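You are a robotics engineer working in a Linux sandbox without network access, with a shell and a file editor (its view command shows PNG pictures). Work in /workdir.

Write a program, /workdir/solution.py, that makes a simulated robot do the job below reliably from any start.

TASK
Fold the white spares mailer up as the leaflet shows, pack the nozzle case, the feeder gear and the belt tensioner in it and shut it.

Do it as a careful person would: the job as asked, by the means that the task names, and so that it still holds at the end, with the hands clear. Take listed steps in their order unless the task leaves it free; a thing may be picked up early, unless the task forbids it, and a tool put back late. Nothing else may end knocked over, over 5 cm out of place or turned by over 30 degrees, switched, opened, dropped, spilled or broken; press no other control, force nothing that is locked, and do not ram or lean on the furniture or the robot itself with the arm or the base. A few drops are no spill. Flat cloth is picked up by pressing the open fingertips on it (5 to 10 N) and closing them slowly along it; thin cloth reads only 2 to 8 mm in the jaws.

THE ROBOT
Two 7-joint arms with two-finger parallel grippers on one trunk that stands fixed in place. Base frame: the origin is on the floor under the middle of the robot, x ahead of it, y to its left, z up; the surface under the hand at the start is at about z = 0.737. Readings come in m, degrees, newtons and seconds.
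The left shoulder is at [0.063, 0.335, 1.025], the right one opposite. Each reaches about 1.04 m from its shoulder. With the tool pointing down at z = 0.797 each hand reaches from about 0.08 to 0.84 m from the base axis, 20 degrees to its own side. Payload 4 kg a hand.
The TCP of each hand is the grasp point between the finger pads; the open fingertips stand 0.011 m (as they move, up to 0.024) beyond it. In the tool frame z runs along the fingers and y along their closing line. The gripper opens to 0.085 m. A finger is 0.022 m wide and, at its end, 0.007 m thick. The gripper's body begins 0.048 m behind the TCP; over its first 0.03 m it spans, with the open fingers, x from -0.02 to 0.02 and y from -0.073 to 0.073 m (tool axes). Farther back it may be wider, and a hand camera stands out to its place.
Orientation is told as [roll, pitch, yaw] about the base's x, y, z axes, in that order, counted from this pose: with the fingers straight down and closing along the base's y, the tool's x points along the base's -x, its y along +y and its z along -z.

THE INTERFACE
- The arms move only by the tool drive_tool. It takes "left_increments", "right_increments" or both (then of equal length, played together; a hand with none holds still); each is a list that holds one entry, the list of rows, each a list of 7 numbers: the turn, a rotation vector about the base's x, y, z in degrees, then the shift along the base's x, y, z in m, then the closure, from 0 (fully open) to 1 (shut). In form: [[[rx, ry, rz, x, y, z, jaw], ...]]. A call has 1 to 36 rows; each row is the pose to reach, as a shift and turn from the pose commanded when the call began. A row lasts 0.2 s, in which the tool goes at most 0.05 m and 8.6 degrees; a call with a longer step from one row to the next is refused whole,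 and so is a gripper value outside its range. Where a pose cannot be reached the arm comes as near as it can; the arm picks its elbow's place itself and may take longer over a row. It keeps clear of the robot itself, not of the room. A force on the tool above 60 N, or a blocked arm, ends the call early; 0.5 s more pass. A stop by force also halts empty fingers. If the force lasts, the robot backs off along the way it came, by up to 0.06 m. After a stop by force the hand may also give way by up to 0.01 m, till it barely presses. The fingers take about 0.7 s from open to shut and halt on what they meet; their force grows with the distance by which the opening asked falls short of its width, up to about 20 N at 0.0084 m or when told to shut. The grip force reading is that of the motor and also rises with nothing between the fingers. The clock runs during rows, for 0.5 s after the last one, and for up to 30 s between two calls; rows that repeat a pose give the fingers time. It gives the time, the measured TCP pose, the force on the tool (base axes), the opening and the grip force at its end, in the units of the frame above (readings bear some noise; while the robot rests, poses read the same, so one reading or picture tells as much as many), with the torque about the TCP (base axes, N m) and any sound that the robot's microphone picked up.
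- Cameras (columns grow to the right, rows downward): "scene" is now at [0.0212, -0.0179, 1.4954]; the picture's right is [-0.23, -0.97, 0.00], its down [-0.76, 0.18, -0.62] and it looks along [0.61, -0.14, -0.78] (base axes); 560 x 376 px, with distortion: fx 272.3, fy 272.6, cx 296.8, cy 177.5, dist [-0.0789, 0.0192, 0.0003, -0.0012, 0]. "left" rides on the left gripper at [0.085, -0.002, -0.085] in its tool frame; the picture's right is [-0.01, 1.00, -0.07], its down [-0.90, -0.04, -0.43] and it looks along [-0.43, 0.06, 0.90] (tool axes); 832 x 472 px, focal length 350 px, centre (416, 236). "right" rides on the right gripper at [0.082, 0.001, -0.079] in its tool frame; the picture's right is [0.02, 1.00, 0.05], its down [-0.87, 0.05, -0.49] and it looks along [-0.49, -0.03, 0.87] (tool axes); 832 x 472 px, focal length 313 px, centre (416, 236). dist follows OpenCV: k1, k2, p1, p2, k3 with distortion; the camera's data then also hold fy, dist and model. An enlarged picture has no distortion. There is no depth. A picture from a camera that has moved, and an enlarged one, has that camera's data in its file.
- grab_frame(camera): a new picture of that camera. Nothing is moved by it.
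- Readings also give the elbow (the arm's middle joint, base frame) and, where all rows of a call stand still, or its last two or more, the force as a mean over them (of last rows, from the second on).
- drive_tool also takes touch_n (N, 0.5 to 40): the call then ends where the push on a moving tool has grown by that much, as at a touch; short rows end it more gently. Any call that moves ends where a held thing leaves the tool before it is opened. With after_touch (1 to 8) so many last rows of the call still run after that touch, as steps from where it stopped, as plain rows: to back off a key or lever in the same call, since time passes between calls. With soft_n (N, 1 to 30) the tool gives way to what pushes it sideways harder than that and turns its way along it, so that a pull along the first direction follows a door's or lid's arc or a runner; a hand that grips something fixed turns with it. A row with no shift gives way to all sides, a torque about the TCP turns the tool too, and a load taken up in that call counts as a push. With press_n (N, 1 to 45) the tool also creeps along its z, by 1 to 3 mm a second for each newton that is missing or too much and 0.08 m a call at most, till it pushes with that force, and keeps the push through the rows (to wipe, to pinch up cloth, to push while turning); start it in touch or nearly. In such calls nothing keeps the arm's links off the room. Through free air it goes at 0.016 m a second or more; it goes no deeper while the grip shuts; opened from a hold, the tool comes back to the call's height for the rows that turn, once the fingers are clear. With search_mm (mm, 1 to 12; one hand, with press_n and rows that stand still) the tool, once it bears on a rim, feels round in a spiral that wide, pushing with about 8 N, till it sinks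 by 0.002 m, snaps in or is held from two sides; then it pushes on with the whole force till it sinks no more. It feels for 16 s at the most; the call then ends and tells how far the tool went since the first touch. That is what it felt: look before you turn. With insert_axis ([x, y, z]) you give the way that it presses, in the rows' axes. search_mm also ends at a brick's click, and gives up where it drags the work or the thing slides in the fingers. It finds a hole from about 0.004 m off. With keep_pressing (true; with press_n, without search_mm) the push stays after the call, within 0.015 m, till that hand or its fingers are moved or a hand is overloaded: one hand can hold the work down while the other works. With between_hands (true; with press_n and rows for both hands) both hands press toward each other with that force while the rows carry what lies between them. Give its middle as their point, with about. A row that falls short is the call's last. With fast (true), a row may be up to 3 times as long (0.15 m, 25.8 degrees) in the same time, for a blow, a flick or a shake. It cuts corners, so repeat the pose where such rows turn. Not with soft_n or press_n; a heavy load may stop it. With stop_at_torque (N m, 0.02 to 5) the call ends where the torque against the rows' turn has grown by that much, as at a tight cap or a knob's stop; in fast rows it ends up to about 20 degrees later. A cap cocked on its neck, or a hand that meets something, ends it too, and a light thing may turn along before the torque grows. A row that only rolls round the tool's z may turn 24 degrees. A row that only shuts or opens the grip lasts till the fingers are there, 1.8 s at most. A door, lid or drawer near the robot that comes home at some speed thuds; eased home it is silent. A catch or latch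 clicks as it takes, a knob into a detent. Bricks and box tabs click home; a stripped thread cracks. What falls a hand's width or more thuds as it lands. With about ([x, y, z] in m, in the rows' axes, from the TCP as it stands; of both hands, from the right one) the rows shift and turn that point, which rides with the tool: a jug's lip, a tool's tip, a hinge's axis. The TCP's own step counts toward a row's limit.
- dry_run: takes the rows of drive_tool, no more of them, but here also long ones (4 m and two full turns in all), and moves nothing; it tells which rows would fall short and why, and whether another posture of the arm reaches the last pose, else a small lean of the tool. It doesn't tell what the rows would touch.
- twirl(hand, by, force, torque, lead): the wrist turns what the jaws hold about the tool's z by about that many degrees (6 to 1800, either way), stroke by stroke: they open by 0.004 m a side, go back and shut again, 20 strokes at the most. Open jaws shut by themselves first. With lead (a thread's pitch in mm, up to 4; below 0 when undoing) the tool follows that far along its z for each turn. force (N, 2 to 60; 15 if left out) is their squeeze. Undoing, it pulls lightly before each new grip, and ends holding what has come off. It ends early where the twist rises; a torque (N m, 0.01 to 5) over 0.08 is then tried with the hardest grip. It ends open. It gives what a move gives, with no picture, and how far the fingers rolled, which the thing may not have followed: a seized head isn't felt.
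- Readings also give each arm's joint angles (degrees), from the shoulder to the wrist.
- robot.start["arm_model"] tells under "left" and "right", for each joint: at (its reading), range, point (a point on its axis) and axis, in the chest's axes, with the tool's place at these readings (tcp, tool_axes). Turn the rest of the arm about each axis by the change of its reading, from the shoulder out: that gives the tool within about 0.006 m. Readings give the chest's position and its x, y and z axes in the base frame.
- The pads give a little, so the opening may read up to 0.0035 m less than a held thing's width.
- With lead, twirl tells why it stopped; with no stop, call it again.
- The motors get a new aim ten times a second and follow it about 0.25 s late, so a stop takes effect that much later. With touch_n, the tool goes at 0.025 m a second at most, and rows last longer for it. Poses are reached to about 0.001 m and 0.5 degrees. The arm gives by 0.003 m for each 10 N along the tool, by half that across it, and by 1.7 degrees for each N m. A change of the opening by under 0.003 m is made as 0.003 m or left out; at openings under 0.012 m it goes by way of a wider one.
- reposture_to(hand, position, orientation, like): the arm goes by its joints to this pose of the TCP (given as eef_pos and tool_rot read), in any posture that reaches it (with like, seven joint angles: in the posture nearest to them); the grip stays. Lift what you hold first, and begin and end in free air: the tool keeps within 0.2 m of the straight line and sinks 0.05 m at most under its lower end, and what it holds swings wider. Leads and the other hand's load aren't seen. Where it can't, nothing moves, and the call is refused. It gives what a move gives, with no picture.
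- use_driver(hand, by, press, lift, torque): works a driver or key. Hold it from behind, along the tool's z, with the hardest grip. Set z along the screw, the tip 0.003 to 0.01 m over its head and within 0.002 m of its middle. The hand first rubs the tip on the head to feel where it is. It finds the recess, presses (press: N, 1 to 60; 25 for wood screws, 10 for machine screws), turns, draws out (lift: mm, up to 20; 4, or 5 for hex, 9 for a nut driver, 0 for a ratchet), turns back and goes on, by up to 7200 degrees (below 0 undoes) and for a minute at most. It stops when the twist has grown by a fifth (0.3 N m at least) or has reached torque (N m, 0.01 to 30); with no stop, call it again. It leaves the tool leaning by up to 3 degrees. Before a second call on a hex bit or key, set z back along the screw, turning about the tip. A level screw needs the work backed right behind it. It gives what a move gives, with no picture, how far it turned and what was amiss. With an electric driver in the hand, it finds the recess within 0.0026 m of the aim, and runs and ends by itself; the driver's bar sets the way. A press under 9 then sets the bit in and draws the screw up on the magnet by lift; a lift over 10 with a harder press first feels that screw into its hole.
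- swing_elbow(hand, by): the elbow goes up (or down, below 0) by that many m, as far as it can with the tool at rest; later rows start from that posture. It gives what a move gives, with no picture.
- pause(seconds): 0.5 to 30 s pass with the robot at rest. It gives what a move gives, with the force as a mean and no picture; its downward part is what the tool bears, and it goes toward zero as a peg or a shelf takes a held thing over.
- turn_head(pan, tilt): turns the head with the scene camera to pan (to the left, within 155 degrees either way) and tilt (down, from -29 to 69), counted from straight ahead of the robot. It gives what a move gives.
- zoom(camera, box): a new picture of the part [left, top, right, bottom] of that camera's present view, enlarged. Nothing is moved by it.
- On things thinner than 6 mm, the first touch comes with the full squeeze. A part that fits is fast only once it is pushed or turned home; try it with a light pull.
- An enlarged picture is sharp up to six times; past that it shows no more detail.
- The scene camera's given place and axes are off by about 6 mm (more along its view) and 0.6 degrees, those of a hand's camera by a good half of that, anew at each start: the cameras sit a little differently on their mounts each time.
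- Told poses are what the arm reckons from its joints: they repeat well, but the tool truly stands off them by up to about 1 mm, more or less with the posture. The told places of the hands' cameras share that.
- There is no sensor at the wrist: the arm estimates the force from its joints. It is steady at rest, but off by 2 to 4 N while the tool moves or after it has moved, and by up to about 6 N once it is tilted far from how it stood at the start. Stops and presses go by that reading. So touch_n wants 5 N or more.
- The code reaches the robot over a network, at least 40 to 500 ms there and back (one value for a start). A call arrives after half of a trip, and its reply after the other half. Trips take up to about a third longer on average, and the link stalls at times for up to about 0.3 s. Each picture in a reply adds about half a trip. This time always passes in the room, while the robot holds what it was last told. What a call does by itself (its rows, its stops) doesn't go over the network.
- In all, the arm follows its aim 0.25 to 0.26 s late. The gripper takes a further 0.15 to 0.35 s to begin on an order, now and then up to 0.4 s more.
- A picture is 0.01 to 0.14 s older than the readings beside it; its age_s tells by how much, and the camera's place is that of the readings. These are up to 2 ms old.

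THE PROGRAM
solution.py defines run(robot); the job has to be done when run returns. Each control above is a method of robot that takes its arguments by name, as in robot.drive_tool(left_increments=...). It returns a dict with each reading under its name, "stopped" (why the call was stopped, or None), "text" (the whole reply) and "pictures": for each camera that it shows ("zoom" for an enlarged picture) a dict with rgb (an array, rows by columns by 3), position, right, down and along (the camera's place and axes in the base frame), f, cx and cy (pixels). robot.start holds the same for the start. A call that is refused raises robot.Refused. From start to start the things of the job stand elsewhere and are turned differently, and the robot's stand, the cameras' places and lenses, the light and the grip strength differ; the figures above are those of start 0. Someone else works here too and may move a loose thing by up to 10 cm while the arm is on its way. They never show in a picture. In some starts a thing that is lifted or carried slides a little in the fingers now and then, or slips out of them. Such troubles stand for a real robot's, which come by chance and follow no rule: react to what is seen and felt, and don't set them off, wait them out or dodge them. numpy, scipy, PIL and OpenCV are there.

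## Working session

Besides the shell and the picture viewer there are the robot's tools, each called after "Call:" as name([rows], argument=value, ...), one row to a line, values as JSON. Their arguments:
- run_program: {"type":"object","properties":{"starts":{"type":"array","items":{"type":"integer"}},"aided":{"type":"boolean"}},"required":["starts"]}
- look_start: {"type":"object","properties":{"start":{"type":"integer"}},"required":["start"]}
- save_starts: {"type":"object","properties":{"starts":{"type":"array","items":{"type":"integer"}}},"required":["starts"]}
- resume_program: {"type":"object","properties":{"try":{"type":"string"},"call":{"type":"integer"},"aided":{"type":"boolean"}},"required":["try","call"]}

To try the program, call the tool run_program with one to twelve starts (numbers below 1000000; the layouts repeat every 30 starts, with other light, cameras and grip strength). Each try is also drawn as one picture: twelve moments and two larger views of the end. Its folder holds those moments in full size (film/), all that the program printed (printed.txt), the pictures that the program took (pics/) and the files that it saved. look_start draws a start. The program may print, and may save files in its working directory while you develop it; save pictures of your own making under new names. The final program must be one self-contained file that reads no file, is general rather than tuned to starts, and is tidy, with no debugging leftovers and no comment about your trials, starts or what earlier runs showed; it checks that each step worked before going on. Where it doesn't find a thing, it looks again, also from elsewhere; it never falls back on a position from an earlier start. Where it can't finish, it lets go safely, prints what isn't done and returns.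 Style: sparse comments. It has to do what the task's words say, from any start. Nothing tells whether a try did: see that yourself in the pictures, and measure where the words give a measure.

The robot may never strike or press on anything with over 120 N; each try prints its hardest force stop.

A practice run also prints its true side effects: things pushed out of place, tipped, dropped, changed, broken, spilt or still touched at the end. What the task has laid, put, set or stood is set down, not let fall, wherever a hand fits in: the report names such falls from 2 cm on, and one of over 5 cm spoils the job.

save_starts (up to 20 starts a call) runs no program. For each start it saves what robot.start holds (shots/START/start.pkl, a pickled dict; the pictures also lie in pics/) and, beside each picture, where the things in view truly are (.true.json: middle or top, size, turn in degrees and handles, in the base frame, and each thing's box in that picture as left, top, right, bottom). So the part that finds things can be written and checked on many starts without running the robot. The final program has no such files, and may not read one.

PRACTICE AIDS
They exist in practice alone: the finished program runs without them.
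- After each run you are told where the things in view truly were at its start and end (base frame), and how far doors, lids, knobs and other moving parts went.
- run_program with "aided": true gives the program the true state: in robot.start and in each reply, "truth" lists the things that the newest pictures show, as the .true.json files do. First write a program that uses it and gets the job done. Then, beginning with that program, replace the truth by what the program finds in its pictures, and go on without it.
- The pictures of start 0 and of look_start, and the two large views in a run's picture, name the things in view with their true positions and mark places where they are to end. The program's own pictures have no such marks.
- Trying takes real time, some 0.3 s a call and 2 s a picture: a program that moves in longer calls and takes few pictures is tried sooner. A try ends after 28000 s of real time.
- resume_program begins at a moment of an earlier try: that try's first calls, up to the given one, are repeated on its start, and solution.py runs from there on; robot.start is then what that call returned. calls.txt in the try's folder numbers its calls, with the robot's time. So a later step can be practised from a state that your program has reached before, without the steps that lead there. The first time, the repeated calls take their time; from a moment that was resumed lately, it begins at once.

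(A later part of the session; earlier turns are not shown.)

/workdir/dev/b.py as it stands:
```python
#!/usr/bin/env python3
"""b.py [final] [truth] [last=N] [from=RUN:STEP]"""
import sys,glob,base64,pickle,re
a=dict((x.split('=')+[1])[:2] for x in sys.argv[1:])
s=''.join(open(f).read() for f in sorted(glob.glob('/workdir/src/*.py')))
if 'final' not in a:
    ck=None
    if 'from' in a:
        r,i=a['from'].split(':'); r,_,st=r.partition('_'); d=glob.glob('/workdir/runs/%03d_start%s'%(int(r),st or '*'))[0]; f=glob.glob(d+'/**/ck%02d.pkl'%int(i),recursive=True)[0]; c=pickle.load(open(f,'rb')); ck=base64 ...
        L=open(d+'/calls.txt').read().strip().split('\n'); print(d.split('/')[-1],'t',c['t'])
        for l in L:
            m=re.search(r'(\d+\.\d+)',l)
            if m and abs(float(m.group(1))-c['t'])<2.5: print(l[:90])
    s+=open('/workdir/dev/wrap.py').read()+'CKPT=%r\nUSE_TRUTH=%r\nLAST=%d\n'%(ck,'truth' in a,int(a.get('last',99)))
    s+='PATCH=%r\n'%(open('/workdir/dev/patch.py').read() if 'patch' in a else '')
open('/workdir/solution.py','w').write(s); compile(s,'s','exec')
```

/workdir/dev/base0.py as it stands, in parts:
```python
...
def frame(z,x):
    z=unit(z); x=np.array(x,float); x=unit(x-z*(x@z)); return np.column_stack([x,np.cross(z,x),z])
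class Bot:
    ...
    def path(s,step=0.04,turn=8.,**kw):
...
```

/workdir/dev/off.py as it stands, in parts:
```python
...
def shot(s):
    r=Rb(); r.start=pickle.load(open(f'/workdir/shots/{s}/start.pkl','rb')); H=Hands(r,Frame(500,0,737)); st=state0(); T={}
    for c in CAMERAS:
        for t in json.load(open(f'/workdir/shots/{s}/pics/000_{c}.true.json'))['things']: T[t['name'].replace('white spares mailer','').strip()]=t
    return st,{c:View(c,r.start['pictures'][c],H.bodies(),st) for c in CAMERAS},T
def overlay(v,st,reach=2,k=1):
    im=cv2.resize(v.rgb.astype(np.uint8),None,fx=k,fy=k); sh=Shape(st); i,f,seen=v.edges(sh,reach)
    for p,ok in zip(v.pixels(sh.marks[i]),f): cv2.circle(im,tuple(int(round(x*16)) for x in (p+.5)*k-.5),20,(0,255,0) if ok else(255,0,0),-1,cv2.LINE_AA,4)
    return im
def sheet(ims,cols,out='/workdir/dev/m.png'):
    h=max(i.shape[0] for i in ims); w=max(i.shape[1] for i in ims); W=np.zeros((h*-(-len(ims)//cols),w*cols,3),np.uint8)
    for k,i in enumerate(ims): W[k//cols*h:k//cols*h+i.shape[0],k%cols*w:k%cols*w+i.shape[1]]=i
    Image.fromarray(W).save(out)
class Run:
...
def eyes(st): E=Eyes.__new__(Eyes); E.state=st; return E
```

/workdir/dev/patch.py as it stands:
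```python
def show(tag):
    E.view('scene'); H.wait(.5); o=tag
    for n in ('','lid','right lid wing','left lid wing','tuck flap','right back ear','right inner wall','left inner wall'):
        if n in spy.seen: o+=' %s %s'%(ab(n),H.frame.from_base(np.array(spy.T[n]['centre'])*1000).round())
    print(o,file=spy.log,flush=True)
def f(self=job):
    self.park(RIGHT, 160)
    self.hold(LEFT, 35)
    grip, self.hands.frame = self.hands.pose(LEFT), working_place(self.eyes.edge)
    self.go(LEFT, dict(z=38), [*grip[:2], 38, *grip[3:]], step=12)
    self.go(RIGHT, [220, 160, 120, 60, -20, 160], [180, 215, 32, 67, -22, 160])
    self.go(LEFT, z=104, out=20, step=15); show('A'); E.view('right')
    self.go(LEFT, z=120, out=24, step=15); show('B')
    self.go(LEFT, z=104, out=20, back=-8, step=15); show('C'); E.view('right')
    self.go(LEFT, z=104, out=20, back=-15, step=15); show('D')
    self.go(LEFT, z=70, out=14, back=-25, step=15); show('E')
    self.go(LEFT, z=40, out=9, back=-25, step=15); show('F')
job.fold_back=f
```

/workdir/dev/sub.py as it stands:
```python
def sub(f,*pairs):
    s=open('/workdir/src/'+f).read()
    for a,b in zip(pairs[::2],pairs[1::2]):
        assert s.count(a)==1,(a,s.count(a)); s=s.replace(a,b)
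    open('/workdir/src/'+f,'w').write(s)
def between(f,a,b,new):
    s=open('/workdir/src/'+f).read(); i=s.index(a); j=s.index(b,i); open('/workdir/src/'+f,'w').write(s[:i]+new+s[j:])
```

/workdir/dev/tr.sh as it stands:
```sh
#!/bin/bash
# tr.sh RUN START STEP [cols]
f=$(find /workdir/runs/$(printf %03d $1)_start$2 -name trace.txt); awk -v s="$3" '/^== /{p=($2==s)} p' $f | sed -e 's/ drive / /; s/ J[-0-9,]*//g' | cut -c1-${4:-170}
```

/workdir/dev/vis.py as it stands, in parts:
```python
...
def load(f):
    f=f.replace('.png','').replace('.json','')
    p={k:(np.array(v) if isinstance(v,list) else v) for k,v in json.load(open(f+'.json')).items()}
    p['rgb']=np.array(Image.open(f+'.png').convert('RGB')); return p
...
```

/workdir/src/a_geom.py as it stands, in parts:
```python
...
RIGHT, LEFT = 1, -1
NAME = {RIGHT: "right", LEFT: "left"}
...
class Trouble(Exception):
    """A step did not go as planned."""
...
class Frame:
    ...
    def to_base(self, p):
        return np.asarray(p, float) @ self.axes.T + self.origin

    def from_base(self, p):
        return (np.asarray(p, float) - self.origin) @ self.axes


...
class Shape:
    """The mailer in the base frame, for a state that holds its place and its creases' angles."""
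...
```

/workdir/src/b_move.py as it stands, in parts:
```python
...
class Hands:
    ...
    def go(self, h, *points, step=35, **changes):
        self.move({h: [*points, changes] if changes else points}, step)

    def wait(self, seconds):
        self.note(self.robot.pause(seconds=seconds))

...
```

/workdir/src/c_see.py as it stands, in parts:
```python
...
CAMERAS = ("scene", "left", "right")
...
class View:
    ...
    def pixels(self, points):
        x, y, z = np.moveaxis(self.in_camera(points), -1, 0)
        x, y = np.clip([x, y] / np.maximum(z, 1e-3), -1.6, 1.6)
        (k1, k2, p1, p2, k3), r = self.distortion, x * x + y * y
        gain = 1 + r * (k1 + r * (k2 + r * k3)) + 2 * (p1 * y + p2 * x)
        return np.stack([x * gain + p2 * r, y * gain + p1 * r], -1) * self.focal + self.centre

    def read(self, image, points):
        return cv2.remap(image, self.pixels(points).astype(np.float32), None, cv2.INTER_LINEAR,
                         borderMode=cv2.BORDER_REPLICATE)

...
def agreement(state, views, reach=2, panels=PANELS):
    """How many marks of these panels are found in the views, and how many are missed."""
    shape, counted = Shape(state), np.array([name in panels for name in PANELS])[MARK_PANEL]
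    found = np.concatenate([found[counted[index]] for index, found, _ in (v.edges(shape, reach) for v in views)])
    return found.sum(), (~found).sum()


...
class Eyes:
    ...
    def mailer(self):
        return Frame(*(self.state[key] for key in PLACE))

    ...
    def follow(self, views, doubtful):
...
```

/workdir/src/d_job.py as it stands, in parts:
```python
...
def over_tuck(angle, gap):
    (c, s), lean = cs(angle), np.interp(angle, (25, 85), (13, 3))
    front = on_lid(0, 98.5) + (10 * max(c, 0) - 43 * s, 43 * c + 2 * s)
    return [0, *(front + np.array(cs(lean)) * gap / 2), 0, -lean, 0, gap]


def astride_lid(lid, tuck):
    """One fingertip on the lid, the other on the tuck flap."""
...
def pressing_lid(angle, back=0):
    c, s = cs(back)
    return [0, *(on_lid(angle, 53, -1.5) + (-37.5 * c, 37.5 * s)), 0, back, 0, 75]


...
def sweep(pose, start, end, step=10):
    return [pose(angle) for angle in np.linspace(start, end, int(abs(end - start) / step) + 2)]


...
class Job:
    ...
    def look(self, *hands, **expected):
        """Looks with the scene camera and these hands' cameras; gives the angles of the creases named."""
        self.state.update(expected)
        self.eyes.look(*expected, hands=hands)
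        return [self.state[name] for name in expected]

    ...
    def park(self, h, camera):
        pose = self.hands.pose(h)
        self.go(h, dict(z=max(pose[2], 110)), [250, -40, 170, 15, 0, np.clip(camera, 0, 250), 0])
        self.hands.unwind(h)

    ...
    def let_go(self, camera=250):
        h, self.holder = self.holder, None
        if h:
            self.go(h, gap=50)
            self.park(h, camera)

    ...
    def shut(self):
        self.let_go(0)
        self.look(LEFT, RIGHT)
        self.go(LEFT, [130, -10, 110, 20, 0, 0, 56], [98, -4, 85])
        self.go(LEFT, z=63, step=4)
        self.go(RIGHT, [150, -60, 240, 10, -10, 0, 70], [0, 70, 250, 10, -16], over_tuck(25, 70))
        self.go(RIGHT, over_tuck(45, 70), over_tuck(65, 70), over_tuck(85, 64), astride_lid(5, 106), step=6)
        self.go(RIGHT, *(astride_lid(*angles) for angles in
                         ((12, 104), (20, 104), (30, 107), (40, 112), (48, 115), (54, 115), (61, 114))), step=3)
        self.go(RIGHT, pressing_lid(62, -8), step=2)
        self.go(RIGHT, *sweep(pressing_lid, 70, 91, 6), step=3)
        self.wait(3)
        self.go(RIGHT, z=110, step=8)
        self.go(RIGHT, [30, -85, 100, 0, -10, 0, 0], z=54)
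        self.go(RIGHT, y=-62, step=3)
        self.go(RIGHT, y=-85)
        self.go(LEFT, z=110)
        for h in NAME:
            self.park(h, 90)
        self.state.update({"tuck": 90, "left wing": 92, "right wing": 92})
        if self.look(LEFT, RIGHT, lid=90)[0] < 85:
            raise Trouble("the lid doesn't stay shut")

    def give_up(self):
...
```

```bash
cd /workdir && python3 - <<'E'
exec(open('dev/off.py').read())
st,V,T=shot(0)
for n,t in T.items():
    if 'leaf' in n: print(n,t)
ims=[]
for s in range(30):
    st,V,T=shot(s)
    ts=[t for t in json.load(open(f'shots/{s}/pics/000_scene.true.json'))['things'] if 'leaf' in t['name']]
    if not ts: print(s,'none', ); continue
    l,t,r,b=[int(x) for x in ts[0]['box']]
    im=np.array(Image.open(f'shots/{s}/pics/000_scene.png').convert('RGB'))[max(t,0):b,max(l,0):r]
    ims.append(cv2.resize(im,(210,160),interpolation=cv2.INTER_CUBIC))
if ims: sheet(ims,6)
E
```

```text
0 none
1 none
2 none
3 none
4 none
5 none
6 none
7 none
8 none
9 none
10 none
11 none
12 none
13 none
14 none
15 none
16 none
17 none
18 none
19 none
20 none
21 none
22 none
23 none
24 none
25 none
26 none
27 none
28 none
29 none
```

```bash
cd /workdir && python3 - <<'E'
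exec(open('dev/off.py').read())
# first find_spares zoom of each run
seen={}
for d in sorted(glob.glob('runs/04[1-7]_start*')):
    s=int(d.split('start')[1]); z=sorted(glob.glob(d+'/pics/*_zoom.png'))
    if len(z)>5 and os.path.exists(d+'/ck00.pkl'): seen[s]=d
print(sorted(seen))
ims=[]
for s,d in sorted(seen.items()):
    f=sorted(glob.glob(d+'/film/*.png'))[-1]
    im=np.array(Image.open(f).convert('RGB')); 
    ims.append(im)
print(ims[0].shape)
h,w=ims[0].shape[:2]
sheet([cv2.resize(i[int(h*.08):int(h*.42),int(w*.3):int(w*.72)],(300,163),interpolation=cv2.INTER_CUBIC) for i in ims],5)
E
```

```text
[0, 3, 9, 10, 13, 15, 17, 23, 24, 31, 34, 35, 36, 37, 38, 39, 40, 41, 42, 44, 45, 46, 48]
(400, 640, 3)
```

View /workdir/dev/m.png

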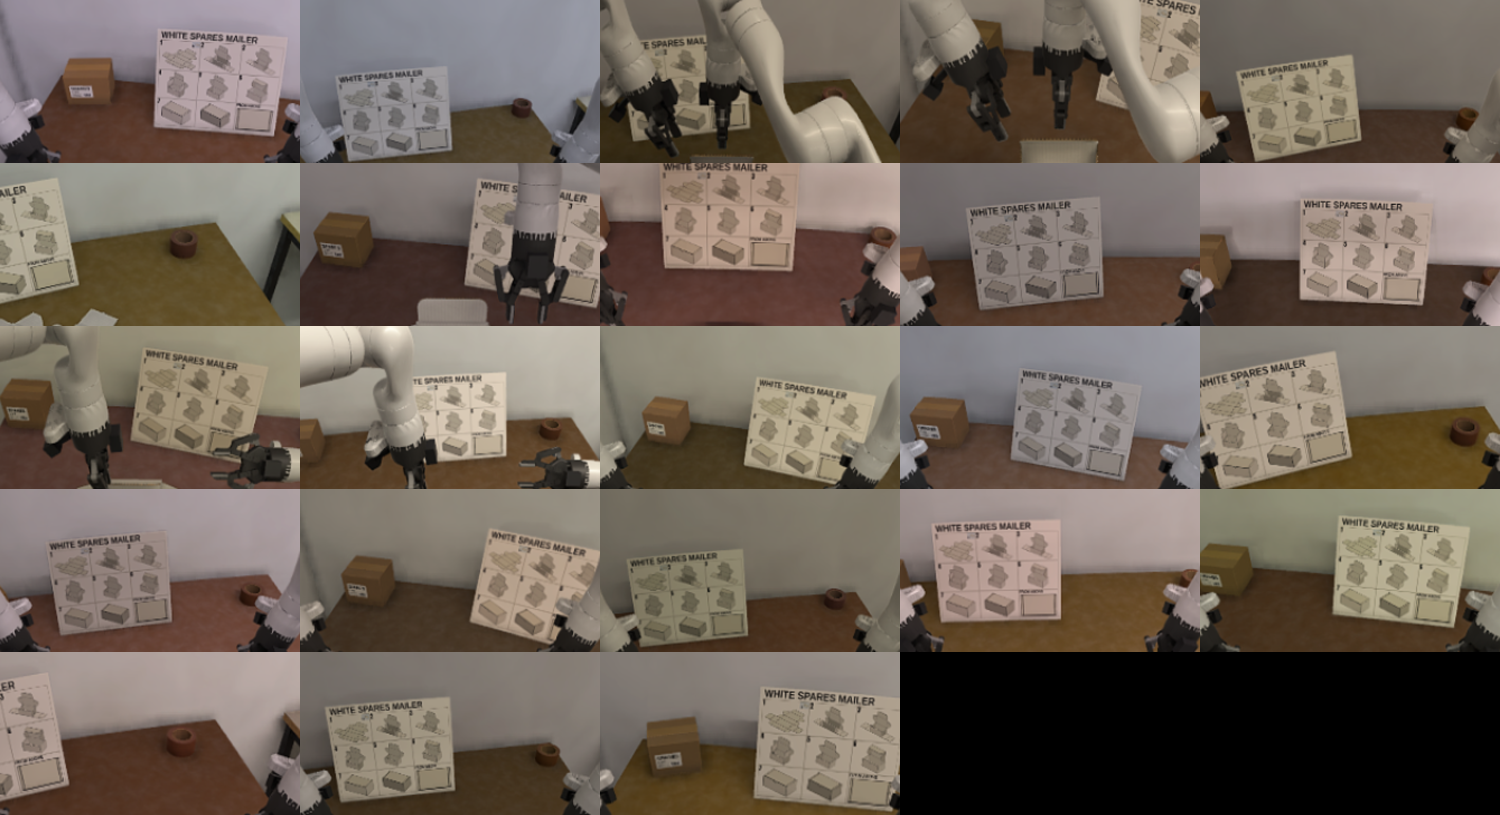

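```bash
cd /workdir && python3 - <<'E'
exec(open('dev/sub.py').read())
between('d_job.py','    def shut(self):','    def give_up(self):','''    def steer_tuck_in(self):
        self.go(RIGHT, [150, -60, 240, 10, -10, 0, 70], [0, 70, 250, 10, -16], over_tuck(25, 70))
        self.go(RIGHT, over_tuck(45, 70), over_tuck(65, 70), over_tuck(85, 64), astride_lid(5, 106), step=6)
        self.go(RIGHT, *(astride_lid(*angles) for angles in
                         ((12, 104), (20, 104), (30, 107), (40, 112), (48, 115), (54, 115), (61, 114))), step=3)
        self.go(RIGHT, pressing_lid(62, -8), step=2)
        self.state.update({"tuck": 90, "left wing": 92, "right wing": 92})

    def shut(self):
        self.let_go(0)
        self.look(LEFT, RIGHT)
        for attempt in range(3):
            self.go(LEFT, [130, -10, 110, 20, 0, 0, 56], [97, -4, 85])
            self.go(LEFT, z=61 - 2 * attempt, step=4)
            if attempt:
                self.go(RIGHT, [0, -35, 130, 0, 0, 0, 75], pressing_lid(62))
            else:
                self.steer_tuck_in()
            self.go(RIGHT, *sweep(pressing_lid, 70, 91, 6), step=3)
            self.wait(3)
            self.go(RIGHT, z=110, step=8)
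            self.go(RIGHT, [10, -85, 100, 0, -10, 0, 0], z=54)
            self.go(RIGHT, y=-62, step=3)  # the tuck flap has pushed the front wall outward
            self.go(RIGHT, y=-85)
            self.go(LEFT, z=110)
            for h in NAME:
                self.park(h, 90)
            if min(self.look(LEFT, RIGHT, **{"lid": 90, "front wall": 89})) > 86:
                return
        raise Trouble("the lid doesn't stay shut")

''')
E
cat dev/sub.py; sed -n '/def steer_tuck_in/,/def give_up/p' src/d_job.py | tail -8; python3 dev/b.py from=47_44:13
```

```text
def sub(f,*pairs):
    s=open('/workdir/src/'+f).read()
    for a,b in zip(pairs[::2],pairs[1::2]):
        assert s.count(a)==1,(a,s.count(a)); s=s.replace(a,b)
    open('/workdir/src/'+f,'w').write(s)
def between(f,a,b,new):
    s=open('/workdir/src/'+f).read(); i=s.index(a); j=s.index(b,i); open('/workdir/src/'+f,'w').write(s[:i]+new+s[j:])
            self.go(LEFT, z=110)
            for h in NAME:
                self.park(h, 90)
            if min(self.look(LEFT, RIGHT, **{"lid": 90, "front wall": 89})) > 86:
                return
        raise Trouble("the lid doesn't stay shut")

    def give_up(self):
047_start44 t 831.2
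357 829.8 s drive_tool
358 831.2 s pause
359 831.5 s grab_frame
360 832.0 s zoom
```

```bash
cd /workdir && python3 - <<'E'
exec(open('dev/off.py').read())
for d in sorted(glob.glob('runs/04[4-7]_start*')):
    n=d.split('/')[-1]
    try: R=Run(n)
    except Exception as e: continue
    if R.recs[-1]['doubtful']!=('lid',): continue
    st,V,r=R.look(len(R.recs)-1); st['front wall']=89
    ok=eyes(st).follow(V,('lid','front wall')); t=r['truth']
    print(n,ok,*['%s %.1f(%.1f)'%(k,st[k],t.get(k,-1)) for k in('lid','front wall','back wall','tuck')])
E
sed -n '358,366p' runs/047_start44/calls.txt
```

```text
044_start31 True lid 94.3(92.2) front wall 93.4(89.9) back wall 91.5(90.5) tuck 90.0(87.4)
044_start37 True lid 90.5(91.4) front wall 90.3(89.3) back wall 92.0(91.0) tuck 90.0(88.2)
044_start39 True lid 90.5(91.0) front wall 91.5(89.3) back wall 91.2(91.1) tuck 89.9(88.6)
044_start45 True lid 89.7(91.1) front wall 90.7(89.3) back wall 91.9(91.1) tuck 90.0(88.5)
047_start36 True lid 90.3(91.5) front wall 91.1(89.3) back wall 91.6(91.1) tuck 89.9(88.1)
047_start38 True lid 90.9(91.6) front wall 90.7(89.3) back wall 91.7(91.1) tuck 90.0(88.0)
047_start40 True lid 91.5(-1.0) front wall 91.0(-1.0) back wall 92.0(-1.0) tuck 89.9(-1.0)
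047_start41 True lid 90.2(91.6) front wall 91.0(89.3) back wall 92.0(91.1) tuck 90.0(88.1)
047_start42 True lid 91.4(-1.0) front wall 91.0(-1.0) back wall 92.1(-1.0) tuck 89.9(-1.0)
047_start44 True lid 89.8(-1.0) front wall 90.9(-1.0) back wall 91.3(-1.0) tuck 90.0(-1.0)
047_start46 True lid 93.6(-1.0) front wall 91.4(-1.0) back wall 91.5(-1.0) tuck 90.0(-1.0)
047_start48 True lid 90.4(91.5) front wall 91.1(89.3) back wall 91.8(91.0) tuck 90.0(88.2)
358 831.2 s pause
359 831.5 s grab_frame
360 832.0 s zoom
361 834.0 s drive_tool
362 837.0 s drive_tool
363 838.4 s pause
364 838.7 s grab_frame
365 840.2 s pause
366 840.5 s grab_frame
```

```bash
cd /workdir && python3 - <<'E'
exec(open('dev/off.py').read())
ims=[]
for n in('047_start44','047_start46'):
    R=Run(n)
    st,V,r=R.look(len(R.recs)-1); st['front wall']=89
    ok=eyes(st).follow(V,('lid','front wall'))
    for v in V:
        im=overlay(v,st,2,2); p=v.pixels(Shape(st).marks)*2; a=np.maximum(p.min(0)-20,0).astype(int); b=(p.max(0)+20).astype(int)
        im=im[a[1]:b[1],a[0]:b[0]]; k=min(500/im.shape[1],400/im.shape[0]); ims.append(cv2.resize(im,None,fx=k,fy=k,interpolation=cv2.INTER_AREA))
    print([(a,agreement({**st,'front wall':a},V,1.5,('front wall',))) for a in range(80,96,2)])
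sheet(ims,3)
E
```

```text
[(80, (np.int64(12), np.int64(109))), (82, (np.int64(19), np.int64(102))), (84, (np.int64(59), np.int64(62))), (86, (np.int64(52), np.int64(63))), (88, (np.int64(48), np.int64(66))), (90, (np.int64(70), np.int64(37))), (92, (np.int64(15), np.int64(32))), (94, (np.int64(13), np.int64(10)))]
[(80, (np.int64(24), np.int64(100))), (82, (np.int64(25), np.int64(97))), (84, (np.int64(29), np.int64(88))), (86, (np.int64(29), np.int64(88))), (88, (np.int64(48), np.int64(66))), (90, (np.int64(72), np.int64(34))), (92, (np.int64(74), np.int64(30))), (94, (np.int64(26), np.int64(78)))]
```

View /workdir/dev/m.png

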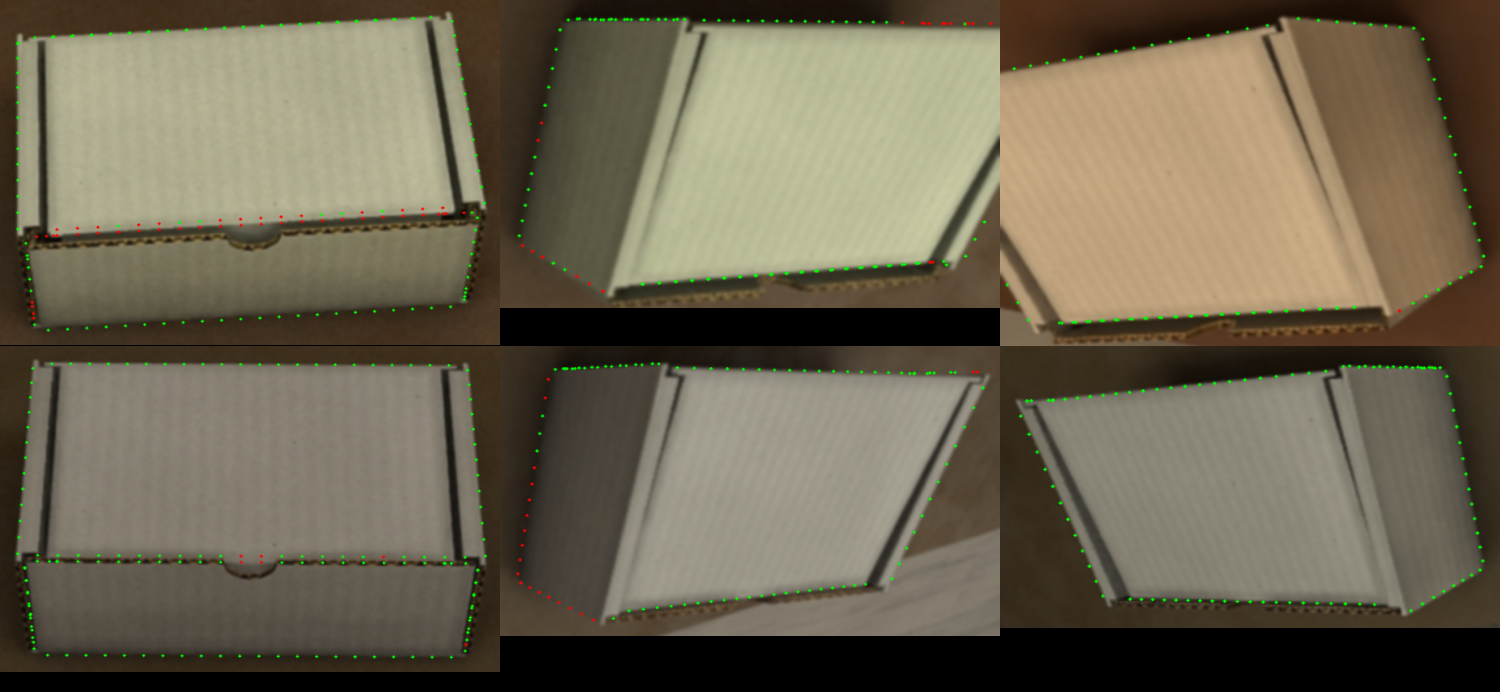

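```bash
cd /workdir && python3 - <<'E'
exec(open('dev/off.py').read())
for d in sorted(glob.glob('runs/04[1-7]_start*')):
    n=d.split('/')[-1]
    try: R=Run(n)
    except Exception as e: continue
    if R.recs[-1]['doubtful']!=('lid',): continue
    st,V,r=R.look(len(R.recs)-1); st['front wall']=89
    for c in CAMERAS:
        for i in (6,7): st.setdefault((c,i),0)
    ok=eyes(st).follow(V,('lid',)); t=r['truth']; l=st['lid']; st['front wall']=87
    ok=eyes(st).follow(V[:1],('front wall',))
    print(n,ok,'%.1f'%l,*['%s %.1f(%.1f)'%(k,st[k],t.get(k,-1)) for k in('lid','front wall')])
E
```

```text
041_start10 True 80.5 lid 80.1(80.8) front wall 83.4(83.5)
041_start13 True 90.5 lid 90.2(-1.0) front wall 88.6(-1.0)
041_start23 True 91.8 lid 89.8(91.5) front wall 89.5(89.3)
041_start24 True 91.1 lid 90.3(91.4) front wall 88.1(88.8)
042_start0 True 91.9 lid 90.4(91.5) front wall 88.9(89.3)
042_start3 True 90.8 lid 90.2(-1.0) front wall 88.5(-1.0)
044_start31 True 90.0 lid 89.3(92.2) front wall 90.2(89.9)
044_start37 True 90.5 lid 90.1(91.4) front wall 89.0(89.3)
044_start39 True 90.5 lid 89.9(91.0) front wall 88.8(89.3)
044_start45 True 90.6 lid 89.9(91.1) front wall 89.2(89.3)
047_start36 True 90.3 lid 90.2(91.5) front wall 89.1(89.3)
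047_start38 True 90.9 lid 90.2(91.6) front wall 88.8(89.3)
047_start40 True 91.6 lid 90.0(-1.0) front wall 89.0(-1.0)
047_start41 True 90.2 lid 90.0(91.6) front wall 89.0(89.3)
047_start42 True 91.3 lid 90.1(-1.0) front wall 89.1(-1.0)
047_start44 True 89.8 lid 89.8(-1.0) front wall 87.1(-1.0)
047_start46 True 93.6 lid 90.6(-1.0) front wall 89.5(-1.0)
047_start48 True 90.4 lid 90.1(91.5) front wall 88.6(89.3)
```

```bash
cd /workdir && python3 - <<'E'
exec(open('dev/off.py').read())
for d in sorted(glob.glob('runs/04[4-7]_start*')):
    n=d.split('/')[-1]
    try: R=Run(n)
    except Exception as e: continue
    if R.recs[-1]['doubtful']!=('lid',): continue
    st,V,r=R.look(len(R.recs)-1); E=eyes(st); f=E.mailer()
    ok=E.follow(V,('lid',))
    print(n,f.from_base(E.mailer().to_base([30,0,0])))
exec(open('dev/sub.py').read())
sub('d_job.py','[10, -85, 100, 0, -10, 0, 0]','[30, -85, 100, 0, -10, 0, 0]',
'''            if min(self.look(LEFT, RIGHT, **{"lid": 90, "front wall": 89})) > 86:
                return
        raise Trouble("the lid doesn't stay shut")''','''            pushed = self.hands.frame.to_base([30, 0, 0])
            if self.look(LEFT, RIGHT, lid=90)[0] > 86 and self.hands.frame.from_base(pushed)[1] > -4:
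                return
        raise Trouble("the mailer doesn't shut tight")''')
E
python3 dev/b.py from=47_44:13
```

```text
044_start31 [30.13  0.05  0.  ]
044_start37 [30.17  1.94  0.  ]
044_start39 [31.04  0.78  0.  ]
044_start45 [31.61  1.63  0.  ]
047_start36 [29.41  0.85  0.  ]
047_start38 [31.13  0.04  0.  ]
047_start40 [30.89  0.64  0.  ]
047_start41 [29.89 -0.13  0.  ]
047_start42 [30.51  0.57  0.  ]
047_start44 [33.59  6.19  0.  ]
047_start46 [31.59  0.48  0.  ]
047_start48 [31.21  1.2   0.  ]
047_start44 t 831.2
357 829.8 s drive_tool
358 831.2 s pause
359 831.5 s grab_frame
360 832.0 s zoom
```

```bash
cd /workdir && cat > dev/patch.py <<'E'
_look=job.look; _n=[0]
def _l(*h,**k):
    r=_look(*h,**k)
    if 'lid' in k:
        _n[0]+=1
        if _n[0]==1: return [80]
    return r
job.look=_l
E
python3 dev/b.py from=47_44:13 patch >/dev/null
```

```text
(no output)
```

Call:
resume_program(try="047_start44", call=360, aided=true)

```text
start 44: the program ran to its end; ended at 930 s after 46 calls; force stops 0; side effects: none; picture: runs/048_start44/film.png
truly, at the start (base frame, m): white spares mailer middle [0.541, -0.091, 0.743], turned -120.0 degrees; nozzle case middle [0.623, 0.181, 0.749], turned -41.0 degrees; white spares mailer inside top [0.544, -0.093, 0.744], turned -120.0 degrees; feeder gear middle [0.587, -0.426, 0.75], turned -153.0 degrees; belt tensioner middle [0.704, -0.314, 0.75], turned 74.0 degrees; white spares mailer right back ear middle [0.557, -0.231, 0.743], turned to 0.0 degrees (shut 90.0, open 0.0); white spares mailer right lid wing middle [0.633, -0.269, 0.743], turned to 0.0 degrees (shut 90.0, open 0.0); white spares mailer right inner wall middle [0.438, -0.266, 0.743], turned to -0.0 degrees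 (shut 90.0, open 0.0); white spares mailer right wall top middle [0.457, -0.234, 0.743], turned to -0.0 degrees (shut 90.0, open 0.0); white spares mailer right outer wall middle [0.476, -0.201, 0.743], turned to -0.0 degrees (shut 90.0, open 0.0); white spares mailer left front ear middle [0.525, 0.049, 0.743], turned to -0.0 degrees (shut 90.0, open 0.0); white spares mailer left outer wall middle [0.606, 0.02, 0.743], turned to -0.0 degrees (shut 90.0, open 0.0); white spares mailer left wall top middle [0.625, 0.053, 0.743], turned to -0.0 degrees (shut 90.0, open 0.0); white spares mailer left inner wall middle [0.643, 0.084, 0.743], turned to -0.0 degrees (shut 90.0, open 0.0); white spares mailer front wall middle [0.467, -0.047, 0.743], turned to 0.0 degrees (shut 90.0, open 0.0); white spares mailer back wall middle [0.615, -0.134, 0.743], turned to -0.0 degrees (shut 90.0, open 0.0)
truly, at the end (base frame, m): white spares mailer middle [0.549, 0.002, 0.743], turned -89.0 degrees; white spares mailer right wall top middle [0.55, -0.088, 0.812], turned to 90.3 degrees (shut 90.0, open 0.0); white spares mailer left wall top middle [0.548, 0.092, 0.812], turned to 88.6 degrees (shut 90.0, open 0.0); white spares mailer right outer wall middle [0.55, -0.091, 0.778], turned to 89.6 degrees (shut 90.0, open 0.0); white spares mailer right front ear middle [0.521, -0.088, 0.776], turned to 89.5 degrees (shut 90.0, open 0.0); white spares mailer left front ear middle [0.519, 0.092, 0.776], turned to 89.4 degrees (shut 90.0, open 0.0); white spares mailer left outer wall middle [0.548, 0.096, 0.778], turned to 89.6 degrees (shut 90.0, open 0.0); white spares mailer right inner wall middle [0.55, -0.084, 0.778], turned to 89.1 degrees (shut 90.0, open 0.0); white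 spares mailer right lid wing middle [0.552, -0.078, 0.785], turned to 93.9 degrees (shut 90.0, open 0.0); white spares mailer left inner wall middle [0.548, 0.089, 0.779], turned to 90.8 degrees (shut 90.0, open 0.0); white spares mailer left lid wing middle [0.55, 0.083, 0.784], turned to 93.0 degrees (shut 90.0, open 0.0); white spares mailer lid middle [0.549, 0.002, 0.81], turned to 91.5 degrees (shut 90.0, open 0.0); white spares mailer front wall middle [0.497, 0.002, 0.777], turned to 89.3 degrees (shut 90.0, open 0.0); white spares mailer tuck flap middle [0.5, 0.002, 0.776], turned to 88.1 degrees (shut 90.0, open 0.0); white spares mailer back wall middle [0.6, 0.003, 0.778], turned to 91.1 degrees (shut 90.0, open 0.0)
truly, parts that move: white spares mailer right back ear turns from 90 (shut) to 0 (open) degrees: 0 at the start, -19.6 to 153.3 on the way, 89.4 at the end; white spares mailer right lid wing turns from 90 (shut) to 0 (open) degrees: 0 at the start, -1.4 to 159.9 on the way, 93.9 at the end; white spares mailer right inner wall turns from 90 (shut) to 0 (open) degrees: -0 at the start, -0 to 109.4 on the way, 89.1 at the end; white spares mailer right wall top turns from 90 (shut) to 0 (open) degrees: -0 at the start, -0 to 91 on the way, 90.3 at the end; white spares mailer right outer wall turns from 90 (shut) to 0 (open) degrees: -0 at the start, -0 to 90.3 on the way, 89.6 at the end; white spares mailer left front ear turns from 90 (shut) to 0 (open) degrees: -0 at the start, -12.6 to 150.8 on the way, 89.4 at the end; white spares mailer left outer wall turns from 90 (shut) to 0 (open) degrees: -0 at the start, -0 to 90.4 on the way, 89.6 at the end; white spares mailer left wall top turns from 90 (shut) to 0 (open) degrees: -0 at the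 start, -0.5 to 88.8 on the way, 88.6 at the end
The mailer is folded, packed and shut.
t929 Fmax 15
```

```bash
cd /workdir && dev/tr.sh 48 44 13 | cut -c1-130 | grep -v pause; python3 dev/b.py
```

```text
== 13 shut the lid
t834 let_go:1014 R 21,-52,34 w50 F0,-1,0 | -2,-0,1 y-1 t0  bw=89 fw=90 lfe=90 li=91 rbe=89 rfe=90 ri=89 rw=94 ro=90 rt=90
t837 let_go:1015 R 251,-41,170 w0 F-0,-1,2 | -1,-0,1 y-1 t0  lw=93 lo=90 lt=89
  look t840 #0 ok 218/52 err 0.5,2.1,0.4
t844 shut:1268 L 97,-4,85 w56 F3,-1,0 | 2,-1,1 y-0 t0  t=48
t846 shut:1269 L 97,-4,67 w56 F2,-3,11 | 2,-1,1 y-0 t0 
t849 steer_tuck_in:1257 R 0,75,218 w71 F-1,0,1 L 97,-4,67 w56 F2,-3,11 | 2,-1,1 y-0 t0 
t853 steer_tuck_in:1258 R -0,21,152 w40 F-0,0,2 L 97,-4,67 w56 F2,-3,11 | 2,-1,1 y-0 t0  l=10 t=106
t860 steer_tuck_in:1259 R -0,-19,88 w45 F-0,-3,6 L 97,-3,67 w56 F2,-3,11 | 2,-1,1 y-0 t0  bw=91 l=61 t=117
t863 steer_tuck_in:1261 R -0,-34,92 w76 F0,-1,4 L 97,-3,67 w56 F2,-3,11 | 2,-1,1 y-0 t0  fw=84 l=59 t=102
t866 shut:1274 R 0,-41,70 w76 F0,-0,4 L 97,-3,67 w56 F2,-3,11 | 2,-1,1 y-0 t0  l=92 t=88
t871 shut:1276 R -0,-41,111 w76 F1,-0,-1 L 97,-3,67 w56 F2,-3,11 | 2,-1,1 y-0 t0 
t873 shut:1277 R 30,-86,54 w0 F-1,-0,-0 L 97,-3,67 w56 F1,-2,11 | 2,-1,1 y-0 t0 
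t876 shut:1278 R 31,-63,55 w0 F0,-3,-0 L 97,-3,67 w56 F1,-2,11 | 2,1,1 y1 t0  fw=89
t877 shut:1279 R 31,-86,53 w0 F-1,0,-0 L 97,-3,67 w56 F1,-2,11 | 2,1,1 y1 t0 
t878 shut:1280 L 97,-4,111 w56 F3,-1,1 | 2,1,1 y1 t0 
t882 shut:1282 R 250,-41,170 w0 F-1,-1,1 | 2,1,1 y1 t0 
t886 shut:1282 L 250,-40,170 w0 F4,-1,1 | 2,1,1 y1 t0 
  look t889 #1 ok 345/15 err -1.8,1.3,-0.2 l=91(92) rw=90(94)
t894 shut:1268 L 97,-4,85 w56 F3,-1,0 | 1,2,1 y0 t0 
t897 shut:1269 L 96,-3,67 w57 F2,-3,14 | 1,2,1 y0 t0 
t901 shut:1271 R -0,-35,95 w75 F-0,-1,-0 L 96,-3,67 w57 F2,-3,14 | 1,2,1 y0 t0 
t904 shut:1274 R -0,-41,70 w75 F-1,-1,3 L 96,-3,67 w57 F2,-3,14 | 1,2,1 y0 t0 
t910 shut:1276 R 0,-41,110 w75 F-0,-0,-0 L 96,-3,67 w57 F2,-3,14 | 1,2,1 y0 t0 
t913 shut:1277 R 30,-86,55 w0 F-1,-1,0 L 96,-3,67 w57 F2,-3,14 | 1,2,1 y0 t0 
t915 shut:1278 R 30,-63,54 w0 F-1,-1,-0 L 96,-3,67 w57 F2,-3,14 | 1,2,1 y0 t0 
t916 shut:1279 R 31,-85,55 w0 F-1,-0,0 L 96,-3,67 w57 F2,-3,14 | 1,2,1 y0 t0 
t917 shut:1280 L 97,-4,110 w56 F2,-1,1 | 1,2,1 y0 t0  STOP stopped in row 2 (left hand): the held thing left the tool; the comman
t918 shut:1280 L 97,-4,110 w56 F3,-1,1 | 1,2,1 y0 t0 
t922 shut:1282 R 251,-40,170 w0 F-1,-0,1 | 1,2,1 y0 t0 
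t926 shut:1282 L 250,-41,170 w0 F4,-0,2 | 1,2,1 y0 t0 
  look t929 #2 ok 337/15 err -1.7,1.1,-0.2 l=91(92) rw=90(94)
```

Call:
run_program(starts=[49,50,52,55,57,58,64,65,62,56], aided=true)

```text
start 49: the program ran to its end; ended at 844 s after 378 calls; force stops 0; side effects: none; picture: runs/049_start49/film.png
truly, at the start (base frame, m): white spares mailer middle [0.596, 0.062, 0.742], turned -51.0 degrees; nozzle case middle [0.603, -0.183, 0.749], turned -111.0 degrees; white spares mailer inside top [0.599, 0.064, 0.743], turned -51.0 degrees; feeder gear middle [0.727, -0.273, 0.749], turned -176.0 degrees; belt tensioner middle [0.695, 0.437, 0.748], turned 87.0 degrees; white spares mailer right front ear middle [0.602, -0.079, 0.742], turned to -0.0 degrees (shut 90.0, open 0.0); white spares mailer left inner wall middle [0.467, 0.219, 0.742], turned to -0.0 degrees (shut 90.0, open 0.0); white spares mailer left wall top middle [0.49, 0.19, 0.742], turned to -0.0 degrees (shut 90.0, open 0.0); white spares mailer left outer wall middle [0.514, 0.161, 0.742], turned to -0.0 degrees (shut 90.0, open 0.0); white spares mailer front wall middle [0.529, 0.007, 0.742], turned to 0.0 degrees (shut 90.0, open 0.0); white spares mailer left back ear middle [0.589, 0.202, 0.742], turned to 0.0 degrees (shut 90.0, open 0.0); white spares mailer left front ear middle [0.459, 0.095, 0.742], turned to -0.0 degrees (shut 90.0, open 0.0); white spares mailer right wall top middle [0.701, -0.067, 0.742], turned to -0.0 degrees (shut 90.0, open 0.0); white spares mailer right outer wall middle [0.677, -0.037, 0.742], turned to -0.0 degrees (shut 90.0, open 0.0); white spares mailer right inner wall middle [0.724, -0.095, 0.742], turned to -0.0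 degrees (shut 90.0, open 0.0); white spares mailer left lid wing middle [0.659, 0.252, 0.742], turned to 0.0 degrees (shut 90.0, open 0.0)
truly, at the end (base frame, m): white spares mailer middle [0.579, 0.002, 0.742], turned -89.0 degrees; white spares mailer right wall top middle [0.58, -0.088, 0.811], turned to 90.4 degrees (shut 90.0, open 0.0); white spares mailer left wall top middle [0.577, 0.092, 0.811], turned to 88.6 degrees (shut 90.0, open 0.0); white spares mailer right front ear middle [0.551, -0.089, 0.775], turned to 89.5 degrees (shut 90.0, open 0.0); white spares mailer right outer wall middle [0.58, -0.092, 0.777], turned to 89.6 degrees (shut 90.0, open 0.0); white spares mailer left outer wall middle [0.577, 0.095, 0.777], turned to 89.6 degrees (shut 90.0, open 0.0); white spares mailer left front ear middle [0.548, 0.091, 0.775], turned to 89.4 degrees (shut 90.0, open 0.0); white spares mailer right inner wall middle [0.58, -0.084, 0.777], turned to 89.0 degrees (shut 90.0, open 0.0); white spares mailer right lid wing middle [0.582, -0.078, 0.784], turned to 94.0 degrees (shut 90.0, open 0.0); white spares mailer left inner wall middle [0.577, 0.088, 0.777], turned to 90.8 degrees (shut 90.0, open 0.0); white spares mailer left lid wing middle [0.579, 0.082, 0.784], turned to 93.4 degrees (shut 90.0, open 0.0); white spares mailer lid middle [0.579, 0.002, 0.81], turned to 90.4 degrees (shut 90.0, open 0.0); white spares mailer tuck flap middle [0.53, 0.001, 0.777], turned to 89.2 degrees (shut 90.0, open 0.0); white spares mailer front wall middle [0.527, 0.001, 0.776], turned to 89.3 degrees (shut 90.0, open 0.0); white spares mailer back wall middle [0.63, 0.003, 0.777], turned to 91.0 degrees (shut 90.0, open 0.0)
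truly, parts that move: white spares mailer right front ear turns from 90 (shut) to 0 (open) degrees: -0 at the start, -11.4 to 151.4 on the way, 89.5 at the end; white spares mailer left inner wall turns from 90 (shut) to 0 (open) degrees: -0 at the start, -0 to 110.7 on the way, 90.8 at the end; white spares mailer left wall top turns from 90 (shut) to 0 (open) degrees: -0 at the start, -0.6 to 88.8 on the way, 88.6 at the end; white spares mailer left outer wall turns from 90 (shut) to 0 (open) degrees: -0 at the start, -0 to 90.3 on the way, 89.6 at the end; white spares mailer front wall turns from 90 (shut) to 0 (open) degrees: 0 at the start, 0 to 140.5 on the way, 89.3 at the end; white spares mailer left back ear turns from 90 (shut) to 0 (open) degrees: 0 at the start, -18.2 to 151.8 on the way, 89.5 at the end; white spares mailer left front ear turns from 90 (shut) to 0 (open) degrees: -0 at the start, -11.4 to 150.1 on the way, 89.4 at the end; white spares mailer right wall top turns from 90 (shut) to 0 (open) degrees: -0 at the start, -0 to 91 on the way, 90.4 at the end
The mailer is folded, packed and shut.
t843 Fmax 29

start 50: the program ran to its end; ended at 852 s after 389 calls; force stops 0; side effects: none; picture: runs/049_start50/film.png
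truly, at the start (base frame, m): white spares mailer middle [0.57, 0.001, 0.742], turned -113.0 degrees; nozzle case middle [0.656, -0.369, 0.749], turned -112.0 degrees; white spares mailer inside top [0.574, -0.001, 0.744], turned -113.0 degrees; feeder gear middle [0.771, 0.237, 0.749], turned 48.0 degrees; belt tensioner middle [0.526, -0.294, 0.749], turned 35.0 degrees; white spares mailer right inner wall middle [0.492, -0.186, 0.742], turned to -0.0 degrees (shut 90.0, open 0.0); white spares mailer right wall top middle [0.506, -0.152, 0.742], turned to -0.0 degrees (shut 90.0, open 0.0); white spares mailer right outer wall middle [0.521, -0.117, 0.742], turned to -0.0 degrees (shut 90.0, open 0.0); white spares mailer right back ear middle [0.604, -0.136, 0.742], turned to 0.0 degrees (shut 90.0, open 0.0); white spares mailer left front ear middle [0.536, 0.138, 0.742], turned to -0.0 degrees (shut 90.0, open 0.0); white spares mailer front wall middle [0.491, 0.034, 0.742], turned to -0.0 degrees (shut 90.0, open 0.0); white spares mailer right front ear middle [0.449, -0.07, 0.742], turned to -0.0 degrees (shut 90.0, open 0.0); white spares mailer right lid wing middle [0.685, -0.164, 0.742], turned to 0.0 degrees (shut 90.0, open 0.0); white spares mailer left outer wall middle [0.62, 0.119, 0.742], turned to -0.0 degrees (shut 90.0, open 0.0); white spares mailer left wall top middle [0.635, 0.154, 0.742], turned to -0.0 degrees (shut 90.0, open 0.0); white spares mailer left inner wall middle [0.649, 0.188, 0.742], turned to -0.0 degrees (shut 90.0, open 0.0)
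truly, at the end (base frame, m): white spares mailer middle [0.562, -0.001, 0.742], turned -88.0 degrees; white spares mailer right wall top middle [0.564, -0.091, 0.812], turned to 89.3 degrees (shut 90.0, open 0.0); white spares mailer left wall top middle [0.559, 0.089, 0.812], turned to 84.7 degrees (shut 90.0, open 0.0); white spares mailer right front ear middle [0.535, -0.092, 0.776], turned to 89.5 degrees (shut 90.0, open 0.0); white spares mailer right outer wall middle [0.564, -0.095, 0.777], turned to 89.6 degrees (shut 90.0, open 0.0); white spares mailer left outer wall middle [0.559, 0.092, 0.777], turned to 89.6 degrees (shut 90.0, open 0.0); white spares mailer left front ear middle [0.53, 0.088, 0.776], turned to 89.5 degrees (shut 90.0, open 0.0); white spares mailer right inner wall middle [0.564, -0.088, 0.778], turned to 90.1 degrees (shut 90.0, open 0.0); white spares mailer left inner wall middle [0.559, 0.085, 0.779], turned to 94.7 degrees (shut 90.0, open 0.0); white spares mailer right lid wing middle [0.566, -0.081, 0.784], turned to 94.8 degrees (shut 90.0, open 0.0); white spares mailer left lid wing middle [0.562, 0.079, 0.784], turned to 94.9 degrees (shut 90.0, open 0.0); white spares mailer lid middle [0.562, -0.001, 0.809], turned to 91.5 degrees (shut 90.0, open 0.0); white spares mailer front wall middle [0.51, -0.003, 0.777], turned to 89.3 degrees (shut 90.0, open 0.0); white spares mailer tuck flap middle [0.513, -0.003, 0.776], turned to 88.1 degrees (shut 90.0, open 0.0); white spares mailer back wall middle [0.613, 0.0, 0.777], turned to 91.0 degrees (shut 90.0, open 0.0)
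truly, parts that move: white spares mailer right inner wall turns from 90 (shut) to 0 (open) degrees: -0 at the start, -0 to 109.3 on the way, 90.1 at the end; white spares mailer right wall top turns from 90 (shut) to 0 (open) degrees: -0 at the start, -0 to 89.4 on the way, 89.3 at the end; white spares mailer right outer wall turns from 90 (shut) to 0 (open) degrees: -0 at the start, -0 to 90.2 on the way, 89.6 at the end; white spares mailer right back ear turns from 90 (shut) to 0 (open) degrees: 0 at the start, -18.6 to 154.6 on the way, 89.5 at the end; white spares mailer left front ear turns from 90 (shut) to 0 (open) degrees: -0 at the start, -14.3 to 150.2 on the way, 89.5 at the end; white spares mailer front wall turns from 90 (shut) to 0 (open) degrees: -0 at the start, -0 to 142 on the way, 89.3 at the end; white spares mailer right front ear turns from 90 (shut) to 0 (open) degrees: -0 at the start, -14.3 to 150.2 on the way, 89.5 at the end; white spares mailer right lid wing turns from 90 (shut) to 0 (open) degrees: 0 at the start, -1.3 to 162.9 on the way, 94.8 at the end
The mailer is folded, packed and shut.
t852 Fmax 28

start 52: the program ran to its end; ended at 764 s after 373 calls; force stops 0; side effects: none; picture: runs/049_start52/film.png
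truly, at the start (base frame, m): white spares mailer middle [0.559, 0.068, 0.736], turned -79.0 degrees; nozzle case middle [0.604, 0.411, 0.743], turned 161.0 degrees; white spares mailer inside top [0.563, 0.069, 0.738], turned -79.0 degrees; feeder gear middle [0.683, -0.117, 0.742], turned -111.0 degrees; belt tensioner middle [0.794, -0.097, 0.743], turned 109.0 degrees; white spares mailer left inner wall middle [0.52, 0.267, 0.736], turned to -0.0 degrees (shut 90.0, open 0.0); white spares mailer left wall top middle [0.527, 0.23, 0.736], turned to -0.0 degrees (shut 90.0, open 0.0); white spares mailer left outer wall middle [0.535, 0.193, 0.736], turned to -0.0 degrees (shut 90.0, open 0.0); white spares mailer left front ear middle [0.455, 0.162, 0.736], turned to -0.0 degrees (shut 90.0, open 0.0); white spares mailer right front ear middle [0.498, -0.059, 0.736], turned to -0.0 degrees (shut 90.0, open 0.0); white spares mailer left back ear middle [0.62, 0.195, 0.736], turned to 0.0 degrees (shut 90.0, open 0.0); white spares mailer right wall top middle [0.592, -0.095, 0.736], turned to -0.0 degrees (shut 90.0, open 0.0); white spares mailer right inner wall middle [0.599, -0.131, 0.736], turned to -0.0 degrees (shut 90.0, open 0.0); white spares mailer right outer wall middle [0.584, -0.058, 0.736], turned to -0.0 degrees (shut 90.0, open 0.0); white spares mailer front wall middle [0.475, 0.051, 0.736], turned to 0.0 degrees (shut 90.0, open 0.0); white spares mailer left lid wing middle [0.705, 0.206, 0.736], turned to 0.0 degrees (shut 90.0, open 0.0)
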